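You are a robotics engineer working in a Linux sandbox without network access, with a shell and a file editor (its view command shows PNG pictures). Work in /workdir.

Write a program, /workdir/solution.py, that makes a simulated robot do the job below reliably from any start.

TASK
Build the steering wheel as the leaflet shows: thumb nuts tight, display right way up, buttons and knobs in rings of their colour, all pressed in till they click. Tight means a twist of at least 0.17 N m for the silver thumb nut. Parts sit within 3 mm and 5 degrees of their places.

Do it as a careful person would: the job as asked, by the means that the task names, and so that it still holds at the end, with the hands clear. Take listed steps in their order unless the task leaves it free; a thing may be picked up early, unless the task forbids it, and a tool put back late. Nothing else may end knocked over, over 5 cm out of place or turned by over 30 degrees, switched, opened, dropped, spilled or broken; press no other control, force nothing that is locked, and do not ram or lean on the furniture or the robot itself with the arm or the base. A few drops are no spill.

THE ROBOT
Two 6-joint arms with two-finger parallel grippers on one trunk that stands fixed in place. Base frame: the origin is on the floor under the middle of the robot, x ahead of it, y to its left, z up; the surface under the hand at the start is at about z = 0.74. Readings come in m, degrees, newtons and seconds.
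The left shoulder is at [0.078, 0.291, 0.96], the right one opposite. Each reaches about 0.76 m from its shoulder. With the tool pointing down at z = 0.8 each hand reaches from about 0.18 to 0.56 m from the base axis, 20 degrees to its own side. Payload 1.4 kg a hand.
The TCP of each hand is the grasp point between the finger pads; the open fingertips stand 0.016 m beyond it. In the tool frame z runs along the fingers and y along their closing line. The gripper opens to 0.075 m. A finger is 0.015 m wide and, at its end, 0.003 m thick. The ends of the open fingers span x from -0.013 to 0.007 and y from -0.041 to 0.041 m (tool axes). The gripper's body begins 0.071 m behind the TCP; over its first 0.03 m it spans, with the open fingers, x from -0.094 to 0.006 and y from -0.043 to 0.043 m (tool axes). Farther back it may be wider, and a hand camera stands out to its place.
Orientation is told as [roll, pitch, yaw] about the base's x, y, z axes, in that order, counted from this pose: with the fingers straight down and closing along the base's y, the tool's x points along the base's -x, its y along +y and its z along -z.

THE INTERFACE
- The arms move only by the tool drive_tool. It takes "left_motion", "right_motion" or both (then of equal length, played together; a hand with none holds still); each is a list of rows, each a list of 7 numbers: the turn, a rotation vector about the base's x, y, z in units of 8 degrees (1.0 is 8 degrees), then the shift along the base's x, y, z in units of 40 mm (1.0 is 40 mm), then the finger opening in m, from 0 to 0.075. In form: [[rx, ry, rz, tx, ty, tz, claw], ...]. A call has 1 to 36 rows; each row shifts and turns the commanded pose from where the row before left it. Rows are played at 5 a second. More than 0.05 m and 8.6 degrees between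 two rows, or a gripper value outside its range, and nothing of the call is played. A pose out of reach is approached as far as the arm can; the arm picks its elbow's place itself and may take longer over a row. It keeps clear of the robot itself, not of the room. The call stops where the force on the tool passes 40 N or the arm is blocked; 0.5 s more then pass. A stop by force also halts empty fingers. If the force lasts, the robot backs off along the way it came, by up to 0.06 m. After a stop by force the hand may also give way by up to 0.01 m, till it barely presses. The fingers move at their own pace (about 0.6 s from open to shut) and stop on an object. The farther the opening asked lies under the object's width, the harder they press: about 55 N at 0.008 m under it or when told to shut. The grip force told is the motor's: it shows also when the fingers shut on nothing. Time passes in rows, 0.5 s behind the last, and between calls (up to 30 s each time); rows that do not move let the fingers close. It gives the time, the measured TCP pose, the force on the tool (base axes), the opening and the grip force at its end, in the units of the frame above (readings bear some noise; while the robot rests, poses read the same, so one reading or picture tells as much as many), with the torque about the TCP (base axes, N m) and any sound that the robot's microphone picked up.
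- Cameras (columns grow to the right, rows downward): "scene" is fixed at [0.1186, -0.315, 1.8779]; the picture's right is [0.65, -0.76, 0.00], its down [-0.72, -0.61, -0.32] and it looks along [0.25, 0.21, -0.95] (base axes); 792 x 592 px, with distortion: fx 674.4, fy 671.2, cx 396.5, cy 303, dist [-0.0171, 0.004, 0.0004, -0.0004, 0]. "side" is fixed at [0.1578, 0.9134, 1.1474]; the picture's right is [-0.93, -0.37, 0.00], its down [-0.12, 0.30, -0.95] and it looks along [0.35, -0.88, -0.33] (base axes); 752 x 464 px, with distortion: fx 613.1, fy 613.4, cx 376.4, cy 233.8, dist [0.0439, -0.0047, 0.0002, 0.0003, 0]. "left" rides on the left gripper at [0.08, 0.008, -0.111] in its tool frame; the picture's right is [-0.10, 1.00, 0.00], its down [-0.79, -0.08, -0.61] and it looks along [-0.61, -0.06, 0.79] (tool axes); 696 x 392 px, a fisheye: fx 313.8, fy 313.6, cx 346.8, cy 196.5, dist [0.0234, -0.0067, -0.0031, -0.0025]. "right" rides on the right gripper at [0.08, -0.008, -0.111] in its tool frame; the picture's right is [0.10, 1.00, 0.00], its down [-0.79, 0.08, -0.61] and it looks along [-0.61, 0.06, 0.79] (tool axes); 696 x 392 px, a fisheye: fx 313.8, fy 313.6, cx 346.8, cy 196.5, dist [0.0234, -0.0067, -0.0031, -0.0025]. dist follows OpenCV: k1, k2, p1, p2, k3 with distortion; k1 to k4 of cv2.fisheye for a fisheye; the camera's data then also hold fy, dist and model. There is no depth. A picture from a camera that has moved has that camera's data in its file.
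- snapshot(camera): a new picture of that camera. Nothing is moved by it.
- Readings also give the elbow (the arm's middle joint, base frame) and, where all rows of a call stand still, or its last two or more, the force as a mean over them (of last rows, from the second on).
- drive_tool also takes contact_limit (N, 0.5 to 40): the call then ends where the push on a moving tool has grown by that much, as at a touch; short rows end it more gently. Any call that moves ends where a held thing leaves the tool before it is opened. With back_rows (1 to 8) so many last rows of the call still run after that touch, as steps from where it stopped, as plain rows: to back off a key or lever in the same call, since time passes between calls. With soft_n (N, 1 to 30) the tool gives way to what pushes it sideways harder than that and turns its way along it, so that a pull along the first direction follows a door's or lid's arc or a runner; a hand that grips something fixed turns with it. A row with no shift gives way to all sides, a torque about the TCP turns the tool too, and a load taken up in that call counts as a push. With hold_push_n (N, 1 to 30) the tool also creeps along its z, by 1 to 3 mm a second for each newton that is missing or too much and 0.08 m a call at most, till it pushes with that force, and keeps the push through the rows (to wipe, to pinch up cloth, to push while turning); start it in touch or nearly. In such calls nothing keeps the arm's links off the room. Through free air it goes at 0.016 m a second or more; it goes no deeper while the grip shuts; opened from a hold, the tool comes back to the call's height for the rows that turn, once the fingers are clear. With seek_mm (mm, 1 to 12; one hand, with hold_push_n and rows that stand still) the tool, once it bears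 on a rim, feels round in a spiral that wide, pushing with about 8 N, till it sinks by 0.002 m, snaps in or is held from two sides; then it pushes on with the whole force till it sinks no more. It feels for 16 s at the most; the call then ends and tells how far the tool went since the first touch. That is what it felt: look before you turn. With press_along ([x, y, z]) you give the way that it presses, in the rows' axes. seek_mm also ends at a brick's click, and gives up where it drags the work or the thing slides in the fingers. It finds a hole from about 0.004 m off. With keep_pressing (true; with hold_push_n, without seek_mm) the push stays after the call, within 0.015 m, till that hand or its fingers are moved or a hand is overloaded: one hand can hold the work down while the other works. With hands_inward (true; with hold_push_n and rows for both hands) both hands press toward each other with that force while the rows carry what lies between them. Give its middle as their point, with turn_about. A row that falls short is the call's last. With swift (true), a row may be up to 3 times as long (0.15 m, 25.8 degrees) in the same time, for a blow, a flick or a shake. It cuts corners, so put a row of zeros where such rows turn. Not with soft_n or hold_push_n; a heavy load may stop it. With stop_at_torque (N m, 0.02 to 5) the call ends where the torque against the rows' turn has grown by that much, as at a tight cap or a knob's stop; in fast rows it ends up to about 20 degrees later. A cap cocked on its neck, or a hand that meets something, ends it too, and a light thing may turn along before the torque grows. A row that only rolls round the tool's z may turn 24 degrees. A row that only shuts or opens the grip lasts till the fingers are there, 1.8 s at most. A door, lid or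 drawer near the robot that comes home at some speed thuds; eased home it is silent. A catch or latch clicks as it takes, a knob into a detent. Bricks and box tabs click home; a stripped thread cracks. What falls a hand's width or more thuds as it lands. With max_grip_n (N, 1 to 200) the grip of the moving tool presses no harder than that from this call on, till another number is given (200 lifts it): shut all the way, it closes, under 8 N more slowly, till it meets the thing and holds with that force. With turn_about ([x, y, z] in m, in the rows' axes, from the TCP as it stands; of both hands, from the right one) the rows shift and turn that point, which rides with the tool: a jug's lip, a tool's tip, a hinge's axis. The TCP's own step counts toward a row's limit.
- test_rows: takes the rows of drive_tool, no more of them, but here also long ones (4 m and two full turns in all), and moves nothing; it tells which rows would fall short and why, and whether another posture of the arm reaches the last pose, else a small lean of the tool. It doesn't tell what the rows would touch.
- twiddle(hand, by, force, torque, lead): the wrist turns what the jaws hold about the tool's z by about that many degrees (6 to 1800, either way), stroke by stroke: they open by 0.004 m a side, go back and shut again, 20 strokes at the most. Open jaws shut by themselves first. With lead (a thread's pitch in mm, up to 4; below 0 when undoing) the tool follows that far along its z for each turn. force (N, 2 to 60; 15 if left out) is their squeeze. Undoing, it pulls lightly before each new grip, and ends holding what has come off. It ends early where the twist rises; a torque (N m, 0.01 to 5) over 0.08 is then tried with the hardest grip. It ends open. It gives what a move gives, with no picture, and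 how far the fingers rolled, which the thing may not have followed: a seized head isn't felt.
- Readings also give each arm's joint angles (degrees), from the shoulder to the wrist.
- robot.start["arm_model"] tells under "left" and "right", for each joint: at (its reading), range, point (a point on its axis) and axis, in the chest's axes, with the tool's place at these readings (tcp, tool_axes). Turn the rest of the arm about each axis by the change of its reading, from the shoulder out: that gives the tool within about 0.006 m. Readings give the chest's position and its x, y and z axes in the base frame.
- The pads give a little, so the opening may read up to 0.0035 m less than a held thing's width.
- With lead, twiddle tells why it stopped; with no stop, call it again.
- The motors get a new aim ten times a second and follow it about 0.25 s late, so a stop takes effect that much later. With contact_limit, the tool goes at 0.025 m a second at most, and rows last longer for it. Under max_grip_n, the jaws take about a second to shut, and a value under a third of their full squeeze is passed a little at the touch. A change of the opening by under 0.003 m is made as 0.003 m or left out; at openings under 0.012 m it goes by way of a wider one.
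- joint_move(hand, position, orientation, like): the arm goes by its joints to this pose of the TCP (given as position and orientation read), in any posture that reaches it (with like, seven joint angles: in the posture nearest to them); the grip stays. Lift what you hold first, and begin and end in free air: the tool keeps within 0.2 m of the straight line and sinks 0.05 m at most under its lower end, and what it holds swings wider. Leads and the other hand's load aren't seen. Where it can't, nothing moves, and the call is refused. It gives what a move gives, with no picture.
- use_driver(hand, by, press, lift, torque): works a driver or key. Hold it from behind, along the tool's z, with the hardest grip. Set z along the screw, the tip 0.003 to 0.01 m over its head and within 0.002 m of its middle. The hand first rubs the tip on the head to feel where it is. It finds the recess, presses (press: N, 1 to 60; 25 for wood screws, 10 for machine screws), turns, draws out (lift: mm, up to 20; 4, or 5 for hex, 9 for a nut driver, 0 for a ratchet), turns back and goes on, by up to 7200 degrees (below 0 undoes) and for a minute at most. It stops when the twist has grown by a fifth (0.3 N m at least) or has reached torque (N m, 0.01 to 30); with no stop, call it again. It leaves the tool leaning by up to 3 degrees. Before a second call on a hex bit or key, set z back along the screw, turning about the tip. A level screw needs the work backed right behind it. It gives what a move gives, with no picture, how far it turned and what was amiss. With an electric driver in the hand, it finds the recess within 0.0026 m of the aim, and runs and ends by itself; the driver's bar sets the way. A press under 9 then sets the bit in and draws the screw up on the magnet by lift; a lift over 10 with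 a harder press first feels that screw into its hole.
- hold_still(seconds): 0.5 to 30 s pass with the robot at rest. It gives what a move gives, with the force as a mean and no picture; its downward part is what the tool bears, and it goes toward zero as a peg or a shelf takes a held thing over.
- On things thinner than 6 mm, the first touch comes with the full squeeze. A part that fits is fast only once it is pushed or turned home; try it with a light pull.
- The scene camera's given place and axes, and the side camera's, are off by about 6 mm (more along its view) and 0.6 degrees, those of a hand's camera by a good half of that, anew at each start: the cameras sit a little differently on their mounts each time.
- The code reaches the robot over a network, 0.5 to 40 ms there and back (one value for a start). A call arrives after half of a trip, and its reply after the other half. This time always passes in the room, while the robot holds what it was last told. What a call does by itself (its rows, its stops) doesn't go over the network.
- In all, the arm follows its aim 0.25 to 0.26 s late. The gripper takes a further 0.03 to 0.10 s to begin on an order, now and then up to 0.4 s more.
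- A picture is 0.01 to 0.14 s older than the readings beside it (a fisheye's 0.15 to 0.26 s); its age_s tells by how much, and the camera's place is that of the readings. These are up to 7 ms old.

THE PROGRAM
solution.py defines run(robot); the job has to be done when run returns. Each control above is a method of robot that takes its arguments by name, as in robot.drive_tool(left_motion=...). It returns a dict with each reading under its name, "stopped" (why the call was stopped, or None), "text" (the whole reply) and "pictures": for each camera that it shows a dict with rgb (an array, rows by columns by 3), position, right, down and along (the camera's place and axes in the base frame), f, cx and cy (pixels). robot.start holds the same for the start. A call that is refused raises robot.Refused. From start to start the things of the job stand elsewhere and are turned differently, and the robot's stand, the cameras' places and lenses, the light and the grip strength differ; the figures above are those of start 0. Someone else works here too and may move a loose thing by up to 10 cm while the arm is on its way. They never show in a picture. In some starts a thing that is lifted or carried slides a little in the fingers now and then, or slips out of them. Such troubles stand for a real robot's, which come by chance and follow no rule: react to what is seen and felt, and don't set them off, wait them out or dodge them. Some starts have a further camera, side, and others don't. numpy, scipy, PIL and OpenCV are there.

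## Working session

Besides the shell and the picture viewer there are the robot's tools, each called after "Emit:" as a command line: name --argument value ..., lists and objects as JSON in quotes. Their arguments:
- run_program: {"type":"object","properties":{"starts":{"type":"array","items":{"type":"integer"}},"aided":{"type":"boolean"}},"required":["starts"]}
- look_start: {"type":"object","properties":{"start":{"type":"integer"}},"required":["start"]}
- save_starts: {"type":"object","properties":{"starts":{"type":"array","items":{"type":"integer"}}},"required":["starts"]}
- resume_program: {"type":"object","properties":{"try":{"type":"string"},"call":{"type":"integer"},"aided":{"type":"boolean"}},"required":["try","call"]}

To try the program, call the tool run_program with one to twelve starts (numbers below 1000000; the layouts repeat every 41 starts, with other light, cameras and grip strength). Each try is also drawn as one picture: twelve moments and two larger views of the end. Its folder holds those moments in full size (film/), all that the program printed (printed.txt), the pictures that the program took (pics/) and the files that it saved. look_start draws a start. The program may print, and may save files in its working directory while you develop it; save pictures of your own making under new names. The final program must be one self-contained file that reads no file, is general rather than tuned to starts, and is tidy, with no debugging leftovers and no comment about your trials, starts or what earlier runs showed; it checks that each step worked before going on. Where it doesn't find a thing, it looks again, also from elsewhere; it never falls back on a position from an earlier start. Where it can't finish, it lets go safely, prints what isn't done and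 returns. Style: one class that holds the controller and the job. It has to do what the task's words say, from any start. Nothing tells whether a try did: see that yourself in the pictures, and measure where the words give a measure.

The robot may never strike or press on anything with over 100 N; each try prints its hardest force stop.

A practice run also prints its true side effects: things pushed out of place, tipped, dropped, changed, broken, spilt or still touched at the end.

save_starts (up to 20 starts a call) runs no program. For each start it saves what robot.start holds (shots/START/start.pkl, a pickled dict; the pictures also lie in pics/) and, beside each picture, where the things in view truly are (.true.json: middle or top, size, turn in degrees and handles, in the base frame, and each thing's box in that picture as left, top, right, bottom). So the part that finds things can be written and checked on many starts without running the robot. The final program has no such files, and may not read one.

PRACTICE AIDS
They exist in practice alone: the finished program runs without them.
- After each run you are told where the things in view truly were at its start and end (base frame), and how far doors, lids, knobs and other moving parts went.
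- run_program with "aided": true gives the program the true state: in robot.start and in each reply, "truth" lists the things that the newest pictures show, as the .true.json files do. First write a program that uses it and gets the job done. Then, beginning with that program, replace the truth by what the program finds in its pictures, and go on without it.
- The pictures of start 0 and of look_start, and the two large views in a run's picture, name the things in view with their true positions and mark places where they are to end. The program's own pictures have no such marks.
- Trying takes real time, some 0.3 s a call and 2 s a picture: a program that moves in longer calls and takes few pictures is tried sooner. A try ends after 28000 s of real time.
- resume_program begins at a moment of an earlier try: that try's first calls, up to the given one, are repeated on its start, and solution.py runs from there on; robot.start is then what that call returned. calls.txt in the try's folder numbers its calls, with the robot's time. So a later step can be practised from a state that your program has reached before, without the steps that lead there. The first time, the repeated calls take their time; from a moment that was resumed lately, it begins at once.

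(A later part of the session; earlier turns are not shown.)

```bash
cd /workdir; cat src/p5_parts.py src/p6_find.py
```

```text
# ---------------------------------------------------------------- the things of the job
# The jig's frame has its origin on the table under the hub, x to the right and y away from the robot.
# A part's frame has its origin on the face that comes to rest, with z up.

TABLE = 0.74
STUDS = ((27, 10), (-27, 10), (0, -26))
STUD_TIP = 82
DARK = np.array([-0.7, -0.7, -0.7])
SILVER = ((0.8, 0.8, 1.2), (-7, 0, 7))
WOOD = (5, 0, -5)
RINGS = {"red": (-98, 62), "yellow": (-65, 72), "white": (-62, 36), "green": (98, 62), "orange": (65, 72),
         "blue": (62, 36), "purple": (-54, -36), "gold": (54, -36)}
KNOBS = ("purple", "gold")
BUTTONS = tuple(colour for colour in RINGS if colour not in KNOBS)
RING_CONTRAST = {"red": (2, 0, 0), "yellow": (0.9, 0.9, 0), "white": (0.5, 0.5, 0.5), "green": (0, 2, 0),
                 "orange": (1.4, 0, 0), "blue": (0, 0, 2), "purple": (1, 0, 1.5), "gold": (0.9, 0.9, 0)}
CAP_CONTRAST = {"red": (2, -2, 0), "yellow": (0.7, 0.7, -1.4), "white": SILVER, "green": (-2, 2, 0),
                "orange": (1.3, 0, -1.3), "blue": (-1, 0, 1), "purple": (0, -1.5, 1.5), "gold": (0.7, 0.7, -1.4)}
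ANY_TURN = tuple(range(0, 360, 15))


def holes(centres, radius, z, contrast=(-1, -1, -1)):
    return [mark(circle(x, y, radius), z, contrast, 0.005) for x, y in centres]


def box_outline(half_x, half_y, radius):
    return rounded(rectangle(radius - half_x, half_x - radius, radius - half_y, half_y - radius), radius)


def turned_body(profile, contrast):
    """A convex body of revolution from pairs of radius and height."""
    return solid(np.concatenate([at_height(circle(0, 0, radius), z) for radius, z in profile]), contrast, 0.005)


def lying(height, axis="y", tilt=0.0, odds=1.0):
    """A way to rest on a level top, and how readily it is believed."""
    return shift(z=height * MM) @ spin(axis, tilt), odds


def pinches(outline, yaws, most_slant):
    """Where two fingers can pinch a convex outline: middle, yaw, width, and the friction angle that it takes."""
    points, tangents = along_loop(at_height(outline, 0), 0.5)
    found = []
    for yaw in yaws:
        frame = spin("z", yaw)[:2, :2]
        flat, normals = points[:, :2] @ frame, np.cross(tangents, UP)[:, :2] @ frame
        middle = (flat[:, 0].min() + flat[:, 0].max()) / 2
        for along in middle + np.arange(-42, 43, 2.0):
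            covered = np.flatnonzero(abs(flat[:, 0] - along) < 5)
            if not flat[:, 0].min() + 7 < along < flat[:, 0].max() - 7:
                continue
            nearness = 0.03 * abs(flat[covered, 0] - along)
            first, second = covered[np.argmax(flat[covered, 1] - nearness)], covered[np.argmin(flat[covered, 1] + nearness)]
            line = unit(flat[first] - flat[second])
            slant = math.degrees(math.acos(np.clip(min(line @ normals[first], -line @ normals[second]), -1, 1)))
            width = flat[first, 1] - flat[second, 1]
            if slant <= most_slant and width < 65:
                found.append((frame @ (along, (flat[first, 1] + flat[second, 1]) / 2), yaw, width, slant))
    return found


def holds(places, low, pitches=range(-16, 57, 4)):
    """Tool poses for these pinches at all pitches, with the fingers' lowest point at the height low."""
    tips = FINGER_TIPS - PAD
    pitched = [tool_pose((0, 0, 0), 0, pitch) for pitch in pitches]
    pitched = np.array([shift(z=low * MM - (tips @ T[2, :3]).min()) @ T @ pose(-PAD) for T in pitched])
    poses = np.concatenate([shift(x * MM, y * MM) @ spin("z", yaw) @ pitched for (x, y), yaw, _, _ in places])
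    widths, slants = np.repeat([place[2:] for place in places], len(pitched), axis=0).T
    offsets = np.repeat([np.linalg.norm(place[0]) for place in places], len(pitched))
    fault = slants / 50 + offsets / 400 + np.tile((np.array(pitches) - 8.0) ** 2, len(places)) / 4000
    return {"poses": poses, "widths": widths * MM, "fault": fault, "lying": np.zeros(len(poses), bool)}


def outline_holds(outline, low, yaws):
    """For each yaw, the pinches that take the least friction, near the middle and towards both ends."""
    best = {}
    for place in pinches(outline, yaws, 36):
        key = place[1], round(place[0][0] / 24)
        cost = place[3] + 0.1 * abs(place[0][0] - 24 * key[1])
        if key not in best or cost < best[key][0]:
            best[key] = cost, place
    return holds([place for _, place in best.values()], low)


def round_holds(radius, height, low):
    """Ways to hold a round part that stands, and one that lies with its x downward; the steepest of these can seat it."""
    ways = holds([((0, 0), yaw, 2 * radius, 0) for yaw in ANY_TURN], low)
    for yaw, pitch in [(0, pitch) for pitch in range(54, 111, 4)] + [(180, -pitch) for pitch in range(46, 103, 4)]:
        T = tool_pose((0, 0, 0), yaw, pitch)
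        tips, pad = carry(T, FINGER_TIPS), carry(T, PAD)
        z = max(height / 2 * MM - pad[2], 1.2 * MM - tips[:, 2].min()) if 0 < pitch < 78 else height / 2 * MM - pad[2]
        more = {"poses": shift(x=(radius - 1.2) * MM - tips[:, 0].max(), z=z) @ T, "widths": 2 * radius * MM,
                "fault": 0.3 + (abs(pitch) - 64) ** 2 / 4000 * (0 < pitch < 78), "lying": True}
        ways = {key: np.concatenate([ways[key], [more[key]]]) for key in ways}
    return ways


def long_holds(outline):
    return outline_holds(outline, 2.5, [side + offset for side in (0, 180) for offset in (-42, -34, -26, -18, 0, 18, 26, 34, 42)])


def thing(name, shape, paint, around, rests, turns=(0,), **more):
    """A thing's edges, its colours, points just off it, its ways to rest and the turns that leave it the same."""
    return {"name": name, "shape": shape, "paint": paint, "halo": around, "turns": turns,
            "rests": [T for T, _ in rests], "odds": [odds for _, odds in rests], **more}


def jig():
    base, hub, label = rectangle(-139.8, 139.8, -85.1, 39.5), circle(0, 0, 37, 48), rectangle(-30.3, 30.3, -82.9, -69.4)
    shape = [wall(base, 0, 7, (-2.2, 0, 1.2)), mark(label, 7, (1.6, 0.4, -0.6)), mark(hub, 40, SILVER),
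             prism(base, 0, 6.8), prism(circle(0, 0, 36.5), 34, 39.8), prism(circle(0, 0, 27), 7, 34)]
    shape += [prism(circle(x, -52.4, 6), 7, 58, ((1.5, 1, 0), (-5, 0, 6))) for x in (-105.4, 105.4)]
    shape += [prism(circle(x, y, 3, 8), 40, STUD_TIP) for x, y in STUDS]
    shape += [prism(circle(x, y, 6.5, 8), 7, 10) for x in (-128, 128) for y in (-74, 28)]
    paint = [patch(base, 7, "grey", 1, 4, [circle(0, 0, 50), label]), patch(hub, 40, "white", 0.6)]
    return thing("jig", shape, paint, halo(base, 3, (6, 12, 20)), [lying(0)], top=(base, 7, "grey"))


def board(name, half_x, half_y, height, radius, centres, sockets, covered=()):
    """A wooden board with holes that parts stand in."""
    outline = rectangle(-half_x, half_x, -half_y, half_y)
    shape = [prism(outline, 0, height, WOOD, 0.02)] + holes(centres, radius, height)
    return thing(name, shape, [patch(outline, height, "wood", 1, 3, covered)], halo(outline, height / 2, (7, 13, 22)),
                 [lying(0)], top=(outline, height, "wood"),
                 sockets=[(kind, shift(x * MM, y * MM, height * MM) @ spin("z", yaw)) for kind, x, y, yaw in sockets])


def rack():
    centres = [(x, 0) for x in range(-120, 121, 48)]
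    return board("rack", 140, 20, 18, 6.3, centres, [("button", x, y, 0) for x, y in centres])


def tray():
    centres = [(-95, 20), (-95, -20), (-37, 20), (-37, -20), (35, 32), (85, 32), (30, -32), (90, -32)]
    sockets = [("grip", -95, 0, 90), ("grip", -37, 0, 90), ("display", 60, 32, 0), ("knob", 30, -32, 0), ("knob", 90, -32, 0)]
    return board("tray", 120, 60, 12, 3.8, centres, sockets, [rectangle(15, 105, 5, 60)])


def leaflet():
    sheet, rest = rectangle(-210, 210, 0, 297), lying(3, "x", 60)
    panels = [rectangle(112, 190, 18, 68), rectangle(20, 85, 28, 68), rectangle(-185, -125, 212, 232), rectangle(125, 178, 216, 238)]
    bench, _, _ = patch(rectangle(-210, 210, -30, 0), 1, "bench")
    paint = [patch(panel, 0, "dark") for panel in panels] + [patch(sheet, 0, "paper", 2, 4, panels)]
    return thing("leaflet", [prism(sheet, -4, 0, SILVER, 0.02)], paint + [(carry(inverse(rest[0]), bench), "bench", 2)],
                 halo(panels[0], 0, 12), [rest], ground="paper")


def paddle_bar():
    outline = mirrored([(8.8, -37.7), (14.3, -35.3), (34.1, -18.6), (39.2, -15.1), (46.6, -12.8), (76, -10), (78.3, -32.8),
                        (80.9, -34.9), (95.3, -30.4), (97.8, -22.8), (97.9, 24.8), (95.4, 32.7), (81.7, 37), (78.4, 36.3),
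                        (76.5, 16.5), (37.4, 22)])
    pieces = (rectangle(-98, -77, -34, 36), rectangle(77, 98, -34, 36), rectangle(-77, 77, -11, 19),
              np.array([(-38, -11), (-10, -37), (10, -37), (38, -11)]))
    shape = [wall(outline, 0, 4, (-0.9, 0, 0.9), 0.012)] + holes(STUDS, 3.45, 4, (1.2, 0, -1.2))
    lobes = [((x, y), yaw, 20, 0) for x in (-87.5, 87.5) for y in (-23, 27) for yaw in (90, -90)]
    return thing("paddle bar", shape + [prism(piece, 0.5, 3.9) for piece in pieces], [patch(outline, 4, "blue")],
                 halo(outline, 2, (4, 8)), [lying(22), lying(0, odds=0.8)], kind="plate", depth=(STUD_TIP - 40) * MM, seat=shift(z=40 * MM), holds=holds(lobes, -5))


def wheel_plate():
    outline = mirrored([(39.4, -61.8), (74.8, -62), (88.6, -63.2), (100.5, -65.7), (110.5, -67.4), (119.8, -63.4), (128, -56.7),
                        (130.3, -44.9), (130.9, -9.3), (130.2, 28.2), (128.1, 52.1), (121.5, 66.7), (112.2, 80.4),
                        (97.2, 85.7), (78.8, 89.1), (39.4, 89.7)])
    shape, paint = [wall(outline, 0, 4, DARK), prism(outline * 0.98, 0.5, 3.9)], [patch(outline, 4, "black", 1, 4)]
    for colour, (x, y) in RINGS.items():
        outer, inner = (14.5, 10.9) if colour in KNOBS else (11.25, 7.4)
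        contrast = np.array(RING_CONTRAST[colour])
        shape += [mark(circle(x, y, outer, 32), 4, contrast), mark(circle(x, y, inner, 32), 4, -contrast)]
        paint.append((at_height(circle(x, y, (outer + inner) / 2, 10), 4) * MM, colour, 0.06))
    rims = [((x, -8), yaw, 32, 0) for x in (-115, 115) for yaw in (90, -90)]
    return thing("wheel plate", shape, paint, halo(outline, 2, (5, 10, 18)), [lying(22), lying(0, odds=0.8)], top=(outline, 4, "black"),
                 kind="plate", depth=(STUD_TIP - 58) * MM, seat=shift(z=58 * MM), holds=holds(rims, -5))


def triangle(name, colour, height, seat, low):
    outline = rounded(STUDS, 9.25, 24)
    if colour == "white":
        shape = [mark(outline, height, SILVER, 0.008), prism(outline, 0, height)]
    else:
        shape = [prism(outline, 0, height, (1.2, -1.2, 0), 0.008)]
    yaws = [side + offset for side in (0, 53.1, 126.9, 180, 233.1, 306.9) for offset in (-24, -12, 0, 12, 24)]
    return thing(name, shape + holes(STUDS, 3.35, height), [patch(outline, height, colour, 1, 2, [circle(*stud, 3) for stud in STUDS])],
                 halo(outline, height * 0.7, 6), [lying(0)], kind="plate", depth=(STUD_TIP - seat) * MM, seat=shift(z=seat * MM), holds=outline_holds(outline, low, yaws))


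def thumb_nut(number):
    outline = circle(0, 0, 11, 24)
    shape = [mark(outline, 12.5, SILVER, 0.005), prism(outline, 0, 12.5)] + holes([(0, 0)], 3.1, 12.5)
    paint = [patch(outline, 12.5, "white", 1, 1.5, [circle(0, 0, 3.5)]), patch(circle(0, 0, 1.6), 12.2, "dark", 0.4, 0)]
    return thing(f"thumb nut {number + 1}", shape, paint, halo(outline, 8, 7), [lying(0), lying(11, "y", 90, 0.75)], ANY_TURN,
                 kind="nut", depth=10 * MM, seat=shift(*np.r_[STUDS[number], 70] * MM), holds=round_holds(11, 12.5, 2.5))


def button(colour):
    shape = [turned_body([(9, 0), (9, 9.3), (6, 13.1)], CAP_CONTRAST[colour]),
             turned_body([(4.7, -12.1), (5.55, -11), (5.55, 0)], (-1, -1, 0))]
    return thing(colour + " button", shape, [(ball(6, 6.5), colour, 1), (ball(3.3, -7.5), "dark", 0.5)], ball(17, 6.5),
                 [lying(9, "y", 90), lying(8.6, "y", 73), lying(12.1, odds=0.85), lying(13.1, "y", 180, 0.8)], ANY_TURN,
                 kind="button", depth=12 * MM, seat=shift(*np.r_[RINGS[colour], 62] * MM), holds=round_holds(9, 9.3, 2))


def knob(colour):
    shape = [turned_body([(11.1, 0), (11.1, 11.3), (8.6, 14)], CAP_CONTRAST[colour]), prism(circle(0, 0, 4, 8), -8, 0)]
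    paint = [patch(circle(0, 0, 11), 7, colour)]
    return thing(colour + " knob", shape, paint, ball(20, 7), [lying(8), lying(11.1, "y", 90, 0.75), lying(14, "y", 180, 0.75)], ANY_TURN,
                 kind="knob", depth=8 * MM, seat=shift(*np.r_[RINGS[colour], 62] * MM), holds=round_holds(11, 11.3, 2.5))


def display():
    outline, screen = box_outline(41, 21.5, 3), rectangle(-35.3, 35.3, -16.3, 10.9)
    shape = [prism(outline, 0, 15.5, (-0.7, -0.7, 0), 0.008), mark(screen, 15.5, (0, 1, 0))]
    paint = [patch(screen, 15.5, "screen"), patch(outline, 15.5, "dark", 1, 1.2, [screen])]
    return thing("display", shape + [prism(circle(x, 0, 3, 8), -8, 0) for x in (-25, 25)], paint, halo(outline, 10, 5),
                 [lying(8), lying(7.3, "x", 23, 0.85), lying(7.3, "x", -23, 0.85)],
                 kind="display", depth=8 * MM, seat=shift(0, 62 * MM, 62 * MM), holds=long_holds(outline))


def grip(side):
    section = [(13, 0), (14, 6), (12, 13), (7, 18), (0, 20)]
    body = [(x, sign * y, z) for y, z in section for sign in (1, -1) for x in (-46, 46)]
    shape = [solid(body, (-1.5, 0, 0.7), 0.008)] + [prism(circle(x, 0, 3, 8), -8, 0) for x in (-20, 20)]
    outline = box_outline(46, 14, 3)
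    return thing(side + " grip", shape, [patch(outline, 9, "rubber", 1, 3)], halo(outline, 8, 7), [lying(8)], (0, 180),
                 kind="grip", depth=8 * MM, seat=shift(-116 * MM * side_of(side), -10 * MM, 62 * MM) @ spin("z", 90), holds=long_holds(outline))


def make_fixtures():
    return [jig(), rack(), tray(), leaflet()]


def make_parts():
    """The parts in the leaflet's order, each with its seat on the jig and the ways to hold it."""
    plates = [paddle_bar(), triangle("spacer", "white", 14, 44, 3), wheel_plate(), triangle("clamp plate", "red", 8, 62, 1.5)]
    return (plates + [thumb_nut(number) for number in range(3)] + [button(colour) for colour in BUTTONS]
            + [knob(colour) for colour in KNOBS] + [display()] + [grip(side) for side in HANDS])


def corners_of(shape):
    return np.concatenate([feature["points"] for feature in shape])


def boxes_of(shape, T):
    """Boxes around the solids of a shape."""
    yaw, faces = heading(T[:3, 1]), [T[:3, 2]] * int(0.1 < T[2, 2] < 0.99)
    return [box_around(carry(T, feature["points"]), yaw, faces) for feature in shape if feature["kind"] == "solid"]


# ---------------------------------------------------------------- finding things by their colours
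# A tint is the logarithm of brightness, of red over green and of green over blue, less those of the bench.

TINT_AXES = np.array([[1 / 3, 1, 0], [1 / 3, -1, 1], [1 / 3, 0, -1]], np.float32)
TINTS = {"bench": ((-0.1, 0, 0), (0.35, 0.04, 0.06)), "wood": ((-0.2, 0.17, 0.22), (0.3, 0.07, 0.1)),
         "white": ((0.12, -0.075, -0.17), (0.3, 0.05, 0.07)), "grey": ((-0.6, -0.14, -0.28), (0.3, 0.08, 0.12)),
         "black": ((-1.1, -0.07, -0.19), (0.3, 0.08, 0.12)), "screen": ((0, -0.2, -0.06), (0.35, 0.06, 0.09)),
         "red": ((-0.75, 0.95, -0.08), (0.35, 0.25, 0.15)), "yellow": ((-0.5, 0.14, 0.88), (0.35, 0.1, 0.25)),
         "green": ((-0.68, -0.69, 0.33), (0.35, 0.25, 0.2)),
         "orange": ((-0.53, 0.51, 0.44), (0.35, 0.14, 0.18)), "blue": ((-0.57, -0.45, -0.73), (0.35, 0.16, 0.2)),
         "purple": ((-0.59, 0.38, -0.95), (0.35, 0.18, 0.28))}
IN_SOCKET, SOCKET_ODDS = -1, 1.25
GRID_STEP = 3 * MM
GRID = np.stack(np.meshgrid(np.arange(-0.05, 0.95, GRID_STEP), np.arange(-0.9, 0.7, GRID_STEP), [TABLE]), -1)[:, :, 0]


def seen_at(view, image, points):
    """What an image of the view holds at these points of the room."""
    return sample(image, to_pixels(view["picture"], carry(inverse(view["camera"]), points)))


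def tints_of(view):
    tints = np.log(view["image"] + 0.03) @ TINT_AXES
    points = GRID[40:-60:4, 70:-60:4]
    samples = seen_at(view, tints, points).reshape(-1, 3)
    areas = seen_at(view, view["open"], points).ravel() / np.linalg.norm(points.reshape(-1, 3) - view["camera"][:3, 3], axis=1) ** 3
    bench = np.array([-0.55, 0.13, 0.3])
    for width in (2.0, 1.5, 1.0, 0.7, 0.5, 0.5):
        weights = areas * np.exp(-0.5 * (((samples - bench) / (width * np.array([0.3, 0.04, 0.06]))) ** 2).sum(1)) + 1e-30
        bench = weights @ samples / weights.sum()
    return tints - bench.astype(np.float32)


def colours_of(view):
    """For each colour, an image of how surely each pixel shows it."""
    if "colours" not in view:
        tints = tints_of(view)
        likeness = {name: np.exp(-0.5 * (((tints - mean) / width) ** 2).sum(2)) for name, (mean, width) in TINTS.items()}
        total = sum(likeness.values()) + 0.01
        maps = {name: (view["open"] * image / total).astype(np.float32) for name, image in likeness.items()}
        maps["dark"] = np.clip(-2.5 * tints[..., 0] - 0.6, 0, 1) * (maps["grey"] + maps["black"] + maps["bench"] + maps["white"])
        maps["paper"] = maps["white"] + maps["grey"] / 2
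        maps["rubber"] = maps["grey"] + maps["black"]
        golden = np.clip((cv2.GaussianBlur(tints[..., 1], (0, 0), 1.0) - 0.09) / 0.06, 0, 1) / 2
        maps["gold"], maps["yellow"] = maps["yellow"] * (0.5 + golden), maps["yellow"] * (1 - golden)
        view["colours"] = maps
    return view["colours"]


def paint_score(view, item, poses, floors, grounds):
    """How well a view shows a thing's colours at these poses, on floors of these heights and colours."""
    def project(points):
        points = np.einsum("nij,mj->nmi", poses[:, :3, :3], points) + poses[:, None, :3, 3]
        return to_pixels(view["picture"], carry(inverse(view["camera"]), points)), points[..., 2] > floors[:, None]

    colours, matching, seen, whole = colours_of(view), 0.0, 1e-6, 1e-6
    for points, colour, weight in item["paint"]:
        pixels, showing = project(points)
        weights = showing * weight / len(points)
        matching += (sample(colours[colour], pixels) * weights).sum(1)
        seen, whole = seen + (sample(view["open"], pixels) * weights).sum(1), whole + weights.sum(1)
    pixels, _ = project(item["halo"])
    around, ground = sample(view["open"], pixels).sum(1) + 1e-6, sample(colours["bench"], pixels).sum(1)
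    for colour in set(grounds) - {"bench"}:
        ground += sample(colours[colour], pixels).sum(1) * (grounds == colour)
    spill = sample(colours[item["paint"][0][1]], pixels).sum(1) / around
    in_sight = np.minimum(np.minimum(seen / whole, around / pixels.shape[1]) / 0.55, 1.0)
    return (matching / seen - spill) * np.minimum(0.5 + ground / around, 1.0) * in_sight ** 0.7


def blobs(view, item, size, near, screens):
    """The places a little over the bench behind which a patch of the thing's colour and size shows."""
    points, cells = GRID + 0.012 * UP, size / GRID_STEP
    flat = seen_at(view, colours_of(view)[item["paint"][0][1]], points)
    strength = cv2.GaussianBlur(flat, (0, 0), 0.35 * cells) - cv2.GaussianBlur(flat, (0, 0), 0.9 * cells)
    peaks = (strength >= cv2.dilate(strength, np.ones((int(cells) | 1,) * 2))) & (strength > 0.04)
    if near is not None:
        peaks &= np.linalg.norm(points[..., :2] - near[0][:2], axis=2) < near[1] + size
    places = points[peaks][np.argsort(-strength[peaks])]
    for planes in screens:
        places = places[~hidden(view["camera"][:3, 3], places, planes, 0.0)]
    return places[:12]


def top_under(point, tops):
    """The height and the colour of what lies under a point."""
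    found = [(T[2, 3] + height * MM, colour) for T, (outline, height, colour) in tops
             if cv2.pointPolygonTest(outline.astype(np.float32), tuple(carry(inverse(T), point)[:2] / MM), False) >= 0]
    return max(found, default=(TABLE, "bench"))


def first_guesses(view, item, places, tops):
    """A thing in all its rests and turns on the lines of sight to these places: pose, floor, its colour, and rest."""
    eye, guesses = view["camera"][:3, 3], []
    for place, (rest, resting) in itertools.product(places, enumerate(item["rests"])):
        centre = carry(resting, item["paint"][0][0].mean(0))
        yaws = (0,) if item["turns"] is ANY_TURN and abs(resting[2, 2]) > 0.99 else ANY_TURN
        for floor in {TABLE, *(T[2, 3] + top[1] * MM for T, top in tops)}:
            point = eye + (place - eye) * (floor + centre[2] - eye[2]) / (place[2] - eye[2])
            height, ground = top_under(point, tops)
            if height == floor:
                guesses += [(shift(*point[:2], floor) @ spin("z", yaw) @ shift(*-centre[:2]) @ resting,
                             floor, item.get("ground", ground), rest) for yaw in yaws]
    return guesses


def sightings(view, item, tops=(), sockets=(), near=None, screens=()):
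    """The likeliest poses of a thing in a view, best first: it rests on the bench or on a top, or stands in a socket."""
    middle, size = item["paint"][0][0].mean(0), np.linalg.norm(item["halo"] - item["halo"].mean(0), axis=1).mean()
    guesses = first_guesses(view, item, blobs(view, item, size, near, screens), tops)
    guesses += [(T, T[2, 3], top_under(T[:3, 3], tops)[1], IN_SOCKET) for T in sockets]
    if not guesses:
        return []
    poses, floors, grounds, rests = (np.array(column) for column in zip(*guesses))
    axes = np.concatenate([np.zeros((1, 3)), np.eye(3), -np.eye(3)])
    rounds = [(np.array(list(itertools.product(np.linspace(-0.7, 0.7, 5 if size > 0.06 else 0), np.linspace(-0.7, 0.7, 5), [0]))
                        + [(0, 0, 0)]), 0.1)]
    rounds += [(axes * stride, min(0.04 / stride, 0.7)) for stride in np.geomspace(0.25, 0.02, 16)]
    for (moves, alike), keep in zip(rounds, np.geomspace(240, 30, len(rounds)).astype(int)):
        tried = np.repeat(poses[:, None], len(moves), axis=1)
        pivots, free = poses[:, :3, :3] @ middle, (rests != IN_SOCKET) | (moves.max() < 0.06)
        across = unit(poses[:, :3, 1] * (1, 1, 0))
        for index, (x, y, yaw) in enumerate(moves):
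            twist = turn(UP * yaw)
            tried[free, index, :3, :3] = twist @ poses[free, :3, :3]
            tried[free, index, :3, 3] += (pivots - pivots @ twist.T + size * (x * np.cross(across, UP) + y * across))[free]
        scores = paint_score(view, item, tried.reshape(-1, 4, 4), floors.repeat(len(moves)), grounds.repeat(len(moves)))
        scores = scores.reshape(len(poses), -1) * np.array(item["odds"] + [SOCKET_ODDS])[rests, None]
        order = np.argsort(-scores.max(1))[:2 * keep]
        poses, scores = tried[order, scores.argmax(1)[order]], scores.max(1)[order]
        floors, grounds, rests = floors[order], grounds[order], rests[order]
        centres = poses[:, :3, :3] @ middle + poses[:, :3, 3]
        same = (np.linalg.norm(centres[:, None] - centres, axis=2) < size / 3) & (rests[:, None] == rests)
        same &= np.einsum("aij,bij->ab", poses[:, :3, :3], poses[:, :3, :3]) > 1 + 2 * math.cos(alike)
        order = np.flatnonzero(~np.tril(same, -1).any(1))[:keep]
        poses, scores, floors, grounds, rests = poses[order], scores[order], floors[order], grounds[order], rests[order]
    return [{"pose": T, "paint": score, "rest": rest} for T, score, rest in zip(poses, scores, rests) if score > 0.25]
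```

```bash
cd /workdir; cat src/p7_core.py src/p8_job.py
```

```text
# ---------------------------------------------------------------- the controller and the job

PLAY, PLAY_MEMORY, BACKLASH = math.radians(0.35), math.radians(60), math.radians(0.12)
ROBOT_BOX = box_around(at_height(rectangle(-0.2, 0.13, -0.45, 0.45), 0.91))


def spread_of(*deviations):
    """A pose's covariance from three deviations in mm and three in degrees."""
    return np.diag(np.r_[np.array(deviations[:3]) * MM, np.radians(deviations[3:])] ** 2)


FIT_NOISE = spread_of(0.25, 0.25, 0.25, 0.12, 0.12, 0.12)


def lever(point, origin):
    """Turns a step about origin into the same step about point."""
    matrix = np.eye(6)
    matrix[:3, 3:] = np.cross(np.eye(3), point - origin).T
    return matrix


def upright(T):
    U, _, V = np.linalg.svd(T[:3, :3])
    return pose(T[:3, 3], U @ V)


def eased(length):
    """The shares of a way of this length after each row; no row goes farther than 1, and the first and last go less."""
    count = 1
    while True:
        speeds = np.minimum(np.minimum(np.arange(1, count + 1) / 2.0, np.arange(count, 0, -1) / 4.0), 1.0)
        if speeds.sum() >= length:
            return np.cumsum(speeds) / speeds.sum()
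        count += 1


class Trouble(Exception):
    """A step did not come off."""


class WheelBuilder:
    """Keeps one Kalman filter over the arms' errors, the cameras' mounts and the things' poses, and does the job."""

    def __init__(self, robot):
        self.robot, self.reading = robot, robot.start
        self.fixtures, self.parts = make_fixtures(), make_parts()
        self.things = {item["name"]: item for item in self.fixtures + self.parts}
        self.known, self.seated, self.inspected, self.blocks = set(), [], set(), []
        self.bare, self.parked, self.clicks = np.zeros(GRID.shape[:2], bool), set(), 0
        self.opening = {hand: min(max(self.reading[hand + "_grip_width"], 0.0), 0.075) for hand in HANDS}
        self.held = {hand: None for hand in HANDS}
        self.value, self.carrier, self.slot, self.spread = {}, {}, {}, np.zeros((0, 0))
        self.told_mount, self.angles, self.aim = {}, {}, {}
        for hand in HANDS:
            told = told_tool(self.reading, hand)
            self.angles[hand], self.aim[hand] = arm_angles(hand, told), told
            self.told_mount[hand] = inverse(told) @ upright(told_camera(self.reading["pictures"][hand]))
            self.believe(hand + " offset", np.zeros(6), np.eye(6) * math.radians(2.0) ** 2)
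            self.believe(hand + " play", np.zeros(6), np.eye(6) * PLAY ** 2)
            self.believe(hand + " camera", self.told_mount[hand], spread_of(3.5, 2.5, 4, 0.3, 0.3, 0.3), hand)
            self.believe(hand + " fingers", np.eye(4), spread_of(0.1, 0.1, 0.1, 0.05, 0.05, 0.05), hand)

    # ------------------------------------------------------------ what is believed

    def believe(self, name, value, spread, carrier=None):
        """Starts afresh on six unknowns: joint errors, or a pose in the room or in the carrier's tool frame."""
        if name not in self.slot:
            self.slot[name] = slice(len(self.spread), len(self.spread) + 6)
            self.spread = np.pad(self.spread, (0, 6))
        slot = self.slot[name]
        self.spread[slot, :] = self.spread[:, slot] = 0.0
        self.spread[slot, slot] = spread
        self.value[name], self.carrier[name] = value, carrier

    def loosen(self, name, spread):
        self.spread[self.slot[name], self.slot[name]] += spread

    def joint_error(self, hand):
        return self.value[hand + " offset"] + self.value[hand + " play"]

    def tool(self, hand):
        return arm_pose(hand, self.angles[hand] + self.joint_error(hand))[0]

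    def base(self):
        """The thing that the seats are measured from."""
        return "wheel plate" if "wheel plate" in self.seated else "jig"

    def seat_of(self, part):
        return self.value[self.base()] @ inverse(self.things[self.base()].get("seat", np.eye(4))) @ part["seat"]

    def where(self, name):
        if name in self.seated:
            return self.seat_of(self.things[name])
        carrier = self.carrier[name]
        return self.value[name] if carrier is None else self.tool(carrier) @ self.value[name]

    def sensitivity(self, name, point):
        """How all the unknowns move a point that rides on this pose."""
        rows, carrier = np.zeros((6, len(self.spread))), self.carrier[name]
        frame = np.eye(3)
        if carrier is not None:
            tool, axes = arm_pose(carrier, self.angles[carrier] + self.joint_error(carrier))
            joints = np.array([np.r_[np.cross(axis, point - origin), axis] for origin, axis in axes]).T
            rows[:, self.slot[carrier + " offset"]] = rows[:, self.slot[carrier + " play"]] = joints
            frame = tool[:3, :3]
        rows[:, self.slot[name]] = lever(point, self.where(name)[:3, 3]) @ np.kron(np.eye(2), frame)
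        return rows

    def take_reading(self, reply):
        self.reading = reply
        self.clicks += "snap" in str(reply.get("heard")) or "click" in str(reply.get("heard"))
        for hand in HANDS:
            self.follow(hand, told_tool(reply, hand))

    def follow(self, hand, told):
        """The arm is now read at this pose; the farther it went, the less is known of the play in its joints."""
        angles = arm_angles(hand, told)
        moved = np.maximum(abs(angles - self.angles[hand]) - math.radians(0.1), 0.0)
        kept, slot = math.exp(-np.linalg.norm(moved) / PLAY_MEMORY), self.slot[hand + " play"]
        self.value[hand + " play"] = self.value[hand + " play"] * kept
        self.spread[slot, :] *= kept
        self.spread[:, slot] *= kept
        self.loosen(hand + " play", np.diag((1 - kept ** 2) * PLAY ** 2 + np.minimum(moved, BACKLASH) ** 2))
        self.angles[hand] = angles

    def snap(self, camera):
        picture = self.robot.snapshot(camera=camera)["pictures"][camera]
        if camera in HANDS:
            self.follow(camera, upright(told_camera(picture)) @ inverse(self.told_mount[camera]))
        elif camera + " camera" not in self.value:
            self.believe(camera + " camera", upright(told_camera(picture)), spread_of(7, 7, 10, 0.6, 0.6, 0.6))
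        return {**make_view(picture, self.where(camera + " camera"), self.own_solids(camera)), "name": camera}

    def own_solids(self, camera):
        """The parts of the robot that may stand in a camera's way."""
        solids = []
        for hand in HANDS:
            tool, axes = arm_pose(hand, self.angles[hand] + self.joint_error(hand))
            solids += moved_shape(tool, gripper_solids(self.reading[hand + "_grip_width"]))
            if hand != camera:
                solids += link_solids(axes) + moved_shape(tool, [prism(rectangle(-94, 103, -45, 45), -190, -90)])
        return solids

    def screens(self, view, but=None):
        """The planes of the solids that may hide a thing from a view's camera."""
        found = [] if but == view["name"] + " fingers" else [body["planes"] for body in self.own_solids(view["name"])]
        for name in sorted(self.known - {but}):
            found += screens_of(self.things[name]["shape"], self.where(name))
        return found

    def relation(self, view, name):
        """How the unknowns move a thing against a view's camera, and the covariance of that."""
        point = self.where(name)[:3, 3]
        rows = self.sensitivity(name, point) - self.sensitivity(view["name"] + " camera", point)
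        return rows, rows @ self.spread @ rows.T + spread_of(0.05, 0.05, 0.05, 0.02, 0.02, 0.02)

    def measure(self, view, name, shape=None, start=None):
        """Fits a thing's edges to a view, within what is known of it."""
        T, view["camera"] = self.where(name), self.where(view["name"] + " camera")
        rows, doubt = self.relation(view, name)
        distance = np.linalg.norm(T[:3, 3] - view["camera"][:3, 3])
        reach = int(np.clip(2.5 * math.sqrt(np.trace(doubt[:3, :3])) * view["picture"]["f"] / distance, 5, 26))
        fit = fit_shape(view, shape or self.things[name]["shape"], T, doubt, self.screens(view, name), reach, start)
        return {**fit, "rows": rows, "doubt": doubt, "step": step_between(T, fit["pose"])}

    def accept(self, fit):
        """Lets a fit correct all that is believed."""
        rows, doubt, information = fit["rows"], fit["doubt"], fit["information"]
        tempered = np.linalg.solve(np.eye(6) + information @ FIT_NOISE, information)
        surprise = np.linalg.solve(np.eye(6) + information @ FIT_NOISE, (np.linalg.inv(doubt) + information) @ fit["step"])
        damping, gain = np.linalg.inv(np.eye(6) + tempered @ doubt), self.spread @ rows.T
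        change = gain @ damping @ surprise
        self.spread = self.spread - gain @ damping @ tempered @ gain.T
        self.spread = (self.spread + self.spread.T) / 2
        for name, slot in self.slot.items():
            value = self.value[name]
            self.value[name] = value + change[slot] if value.ndim == 1 else nudge(value, change[slot])

    def observe(self, view, name, least=0.5, shape=None):
        """Measures a thing and, if enough of its edges are found, believes the result."""
        fit = self.measure(view, name, shape)
        good = fit["share"] >= least and fit["count"] >= 20
        if good:
            self.accept(fit)
        return good

    # ------------------------------------------------------------ finding things

    def tops(self):
        names = [name for name in self.things if name in self.known and (name in self.seated or "seat" not in self.things[name])]
        return [(self.where(name), self.things[name]["top"]) for name in names if "top" in self.things[name]]

    def sockets(self, item):
        return [self.where(board["name"]) @ T for board in self.fixtures if board["name"] in self.known
                for kind, T in board.get("sockets", ()) if kind == item.get("kind")]

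    def spot(self, view, items, near=None):
        """Looks for these things in a view and believes those that show clearly, the large ones first."""
        view["camera"] = self.where(view["name"] + " camera")
        eye, found = view["camera"][:3, 3], []
        before = {item["name"]: self.where(item["name"])[:3, 3] for item in items if item["name"] in self.value}
        self.known -= {item["name"] for item in items}

        def is_hidden(item, T, screens):
            point = carry(T, item["paint"][0][0].mean(0))[None]
            return any(hidden(eye, point, planes, 0.0)[0] or (planes @ np.r_[point[0], 1]).max() < 1.5 * MM for planes in screens)

        for _, group in itertools.groupby(items, lambda item: (item.get("kind") is None, item.get("kind") == "plate")):
            candidates, screens = [], self.screens(view)
            for item in group:
                tops = self.tops() if "seat" in item else ()
                blind = screens_of(self.things["leaflet"]["shape"], self.where("leaflet")) if "leaflet" in self.known else ()
                options = sightings(view, item, tops, self.sockets(item), near, blind)
                for option in [option for option in options if not is_hidden(item, option["pose"], screens)][:10]:
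                    fit = fit_shape(view, item["shape"], option["pose"], spread_of(3, 3, 0.1, 0.1, 0.1, 4), screens, 6)
                    score = option["paint"] * (0.5 + 0.5 * min(fit["share"], 1.0))
                    stayed = np.linalg.norm(fit["pose"][:3, 3] - before.get(item["name"], 0.0)) < 0.025
                    candidates.append({**option, **fit, "item": item, "score": score, "rank": score * (1.2 if stayed else 1.0)})
            for best in sorted(candidates, key=lambda option: -option["rank"]):
                name = best["item"]["name"]
                if best["score"] > 0.4 and name not in self.known and not is_hidden(best["item"], best["pose"], self.screens(view)):
                    self.note(view, best)
                    found.append(name)
        return found

    def note(self, view, sighting):
        name = sighting["item"]["name"]
        self.believe(name, sighting["pose"], spread_of(25, 25, 0.4, 0.2, 0.2, 6))
        self.known.add(name)
        rows, doubt = self.relation(view, name)
        firm = sighting["information"] + np.linalg.inv(spread_of(3, 3, 3, 30, 30, 30))
        self.accept({"rows": rows, "doubt": doubt, "information": firm, "step": np.zeros(6)})

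    # ------------------------------------------------------------ moving

    def told_for(self, hand, T):
        """What the arm reads when its tool truly is at T."""
        return arm_pose(hand, arm_angles(hand, T) - self.joint_error(hand))[0]

    def drive(self, hand, path, trust=0.0, openings=None, **options):
        """Plays a row for each of these read poses. Trust says how far the reading at the end tells where the arm rests."""
        rows, last = [], self.aim[hand]
        self.parked.discard(hand)
        for T, opening in zip(path, openings or [self.opening[hand]] * len(path)):
            step = step_between(last, T)
            rows.append([*np.degrees(step[3:]) / 8, *step[:3] / 0.04, opening])
            last, self.opening[hand] = T, opening
        for first in range(0, len(rows), 36):
            self.take_reading(self.robot.drive_tool(**{hand + "_motion": np.array(rows[first:first + 36]).tolist()}, **options))
            if self.reading["stopped"] or any("out of reach" in key for key in self.reading):
                trust = 1.0
                break
        self.aim[hand] = nudge(last, trust * step_between(last, told_tool(self.reading, hand)))
        return self.reading

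    def line_to(self, hand, T, pace):
        """Read poses on the straight way to a true pose; pace is the share of a full row that each may take."""
        step = step_between(self.aim[hand], self.told_for(hand, T))
        length = max(np.linalg.norm(step[:3]) / 0.04, math.degrees(np.linalg.norm(step[3:])) / 8)
        return [nudge(self.aim[hand], share * step) for share in eased(length / pace)]

    def glide(self, hand, T, pace=0.12, trust=0.7, **options):
        path = self.line_to(hand, T, pace)
        return self.drive(hand, path + path[-1:], trust, **options)

    def obstacles(self, but=()):
        boxes = [ROBOT_BOX] + self.blocks
        for name in sorted(self.known - set(but)):
            if self.carrier[name] is None:
                boxes += boxes_of(self.things[name]["shape"], self.where(name))
        return boxes

    def travel(self, hand, T):
        """Goes to a true pose by way of the joints, rising as far as it takes to clear everything."""
        points = np.concatenate(gripper_points(self.opening[hand]))
        if self.held[hand]:
            points = np.concatenate([points, carry(self.value[self.held[hand]], corners_of(self.things[self.held[hand]]["shape"])[::5])])
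        boxes, ends, error = self.obstacles(), (self.tool(hand), T), self.joint_error(hand)
        best = None
        for height in np.arange(min(end[2, 3] for end in ends), 1.02, 0.02).tolist() or [0.0]:
            raised = [shift(z=max(height - end[2, 3], 0.0)) @ end for end in ends]
            corners = arm_angles(hand, np.array([ends[0], *raised, ends[1]])) - error
            corners[1:3] = np.clip(corners[1:3], LOWEST_ANGLES, HIGHEST_ANGLES)
            legs = [np.linspace(a, b, int(np.degrees(abs(b - a)).max() / 5) + 2)[1:] for a, b in zip(corners, corners[1:])]
            crossing = np.array([arm_pose(hand, angles + error)[0] for angles in np.concatenate([corners[1:2], legs[1]])])
            gap = min(clearance(crossing, points, boxes).min(), lowest(crossing, points).min() - TABLE)
            if best is None or gap > best[0] + 1 * MM:
                best = gap, legs
            if gap > 0.022:
                break
        way = [self.aim[hand]] + [arm_pose(hand, angles)[0] for angles in np.concatenate(best[1])]
        steps = [step_between(A, B) for A, B in zip(way, way[1:])]
        ends = np.cumsum([max(np.linalg.norm(step[:3]) / 0.04, math.degrees(np.linalg.norm(step[3:])) / 8, 1e-6) for step in steps])
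        places = np.interp(eased(ends[-1] / 0.95) * ends[-1], np.r_[0, ends], np.arange(len(way)))
        path = [nudge(way[index], (place - index) * steps[index])
                for place, index in zip(places, np.minimum(places.astype(int), len(steps) - 1))]
        return self.drive(hand, path + path[-1:], 0.4)

    def grasp(self, hand, opening, **options):
        self.opening[hand] = min(max(opening, 0.0), 0.075)
        return self.drive(hand, [self.aim[hand]], **options)[hand + "_grip_width"]

    def park(self, hand):
        if hand not in self.parked:
            self.travel(hand, tool_pose((0.17, 0.54 * side_of(hand), 0.98), 70 * side_of(hand), 0))
            self.parked.add(hand)

    def rise(self, hand, height, pace=0.4):
        self.glide(hand, shift(z=height) @ self.tool(hand), pace)

    def push(self, hand, force, rows=6, **options):
        """Presses straight down with this force."""
        return self.drive(hand, [self.aim[hand]] * rows, 1.0, hold_push_n=force, press_along=[0, 0, -1], **options)

    # ------------------------------------------------------------ planning

    def ease(self, hand, poses, openings, boxes):
        """How easily the hand takes each of these poses: 1 with room to spare, below 0 not at all."""
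        error = self.joint_error(hand)
        room = np.minimum(*(joint_room(arm_angles(hand, shift(z=rise) @ poses) - error) for rise in (0.0, 0.03)))
        result = np.minimum(room / 16, 1.0)
        sizes = np.round(np.broadcast_to(openings, len(poses)) / 0.004)
        for size in np.unique(sizes[result > 0]):
            chosen = (result > 0) & (sizes == size)
            fingers, body = gripper_points(min(size * 0.004, 0.075))
            finger_gap = clearance(shift(z=3 * MM) @ poses[chosen], fingers, boxes, 0.005)
            finger_gap = np.minimum(finger_gap, lowest(poses[chosen], fingers) - TABLE + 3 * MM)
            body_gap = np.minimum(clearance(poses[chosen], body, boxes, 0.016), lowest(poses[chosen], body) - TABLE)
            result[chosen] = np.minimum.reduce([result[chosen], finger_gap / 0.004, body_gap / 0.015])
        return result

    def costs(self, hand, part, places, ways, spare):
        """What it costs to hold a part at each place in each of these ways, with the fingers open by spare more."""
        poses = (places[:, None] @ ways["poses"]).reshape(-1, 4, 4)
        ease = self.ease(hand, poses, np.tile(ways["widths"] + spare, len(places)), self.obstacles([part["name"]]))
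        cost = 1.5 * (1 - ease) ** 2 + 0.06 * abs(arm_angles(hand, poses)[:, 5]) + np.where(ease > 0.1, 0.0, np.inf)
        return cost.reshape(len(places), -1)

    def resting_costs(self, hand, part, places, ways):
        """The same where the part rests; a round part that lies is held in other ways than one that stands."""
        lies = (part["turns"] is ANY_TURN) & (abs(places[:, 2, 2]) < 0.7)
        return np.where(lies[:, None] == ways["lying"], self.costs(hand, part, places, ways, 0.013) + ways["fault"], np.inf)

    def free_places(self, part, T):
        """Poses on bare bench, in reach, in which a part that rests at T may be laid down."""
        rest = max(part["rests"], key=lambda rest: rest[2, :3] @ T[2, :3] - abs(rest[2, 3]))
        size = np.linalg.norm(corners_of(part["shape"])[:, :2], axis=1).max()
        room = cv2.distanceTransform(self.bare.astype(np.uint8), cv2.DIST_L2, 5)[::8, ::8].ravel() * GRID_STEP - size
        points = GRID[::8, ::8].reshape(-1, 3)
        spots = np.array([pose(point) for point in points])
        room = np.minimum(room, clearance(spots, np.zeros((1, 3)), self.obstacles([part["name"]]), 0.3) - size)
        reach = np.min([abs(np.linalg.norm((points - shoulder_of(hand))[:, :2], axis=1) - 0.33) for hand in HANDS], axis=0)
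        merit = np.where((room > 0.015) & (reach < 0.25), np.minimum(room, 0.045) - reach / 10, -np.inf)
        chosen = []
        while len(chosen) < 24 and merit.max() > -np.inf:
            chosen.append(spots[merit.argmax()])
            merit[np.linalg.norm(points - chosen[-1][:3, 3], axis=1) < 0.06] = -np.inf
        yaws = (0,) if part["turns"] is ANY_TURN and abs(rest[2, 2]) > 0.99 else range(0, 360, 20)
        return np.array([spot @ spin("z", yaw) @ rest for spot in chosen for yaw in yaws]).reshape(-1, 4, 4)

    def plan(self, part, detour=0.7):
        """The hand and the hold that take a part to its seat, or else to a place from which it is easier to."""
        T, ways = self.where(part["name"]), part["holds"]
        seats = np.array([self.seat_of(part) @ spin("z", angle) for angle in part["turns"]])
        options = []
        for hand in HANDS:
            taking, seating = self.resting_costs(hand, part, T[None], ways)[0], self.costs(hand, part, seats, ways, 0.008)
            seating[:, ways["poses"][:, 2, 2] > -0.22] = np.inf
            useful = np.zeros(len(taking), bool)
            for cost in (taking, seating.min(0) + ways["fault"], ways["fault"] + 0.3 * abs(np.sin(np.arange(len(taking))))):
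                useful[np.argsort(cost)[:40]] = True
            useful |= ways["lying"]
            options.append({"hand": hand, "taking": taking, "onward": seating.min(0), "turn": seating.argmin(0),
                            "place": np.full(len(taking), -1), "useful": useful})
        if min((option["taking"] + option["onward"]).min() for option in options) > detour + 0.4:
            places = self.free_places(part, T)
            for option in options if len(places) else ():
                some = {key: column[option["useful"]] for key, column in ways.items()}
                option["resting"] = np.full((len(places), len(option["useful"])), np.inf)
                option["resting"][:, option["useful"]] = self.resting_costs(option["hand"], part, places, some)
            for _ in range(2 if len(places) else 0):
                remaining = np.min([(option["resting"] + option["onward"]).min(1) for option in options], axis=0)
                for option in options:
                    by_way_of = option["resting"] - ways["fault"] + remaining[:, None] + detour
                    option["place"] = np.where(by_way_of.min(0) < option["onward"], by_way_of.argmin(0), option["place"])
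                    option["onward"] = np.minimum(by_way_of.min(0), option["onward"])
        best = min(options, key=lambda option: (option["taking"] + option["onward"]).min())
        index = (best["taking"] + best["onward"]).argmin()
        if not np.isfinite(best["taking"][index] + best["onward"][index]):
            raise Trouble(f"no hand can bring the {part['name']} to its place")
        return {"hand": best["hand"], "pose": ways["poses"][index], "width": ways["widths"][index], "steep": ways["lying"][index],
                "turn": part["turns"][best["turn"][index]], "cost": best["taking"][index] + best["onward"][index],
                "place": places[best["place"][index]] if best["place"][index] >= 0 else None}
```

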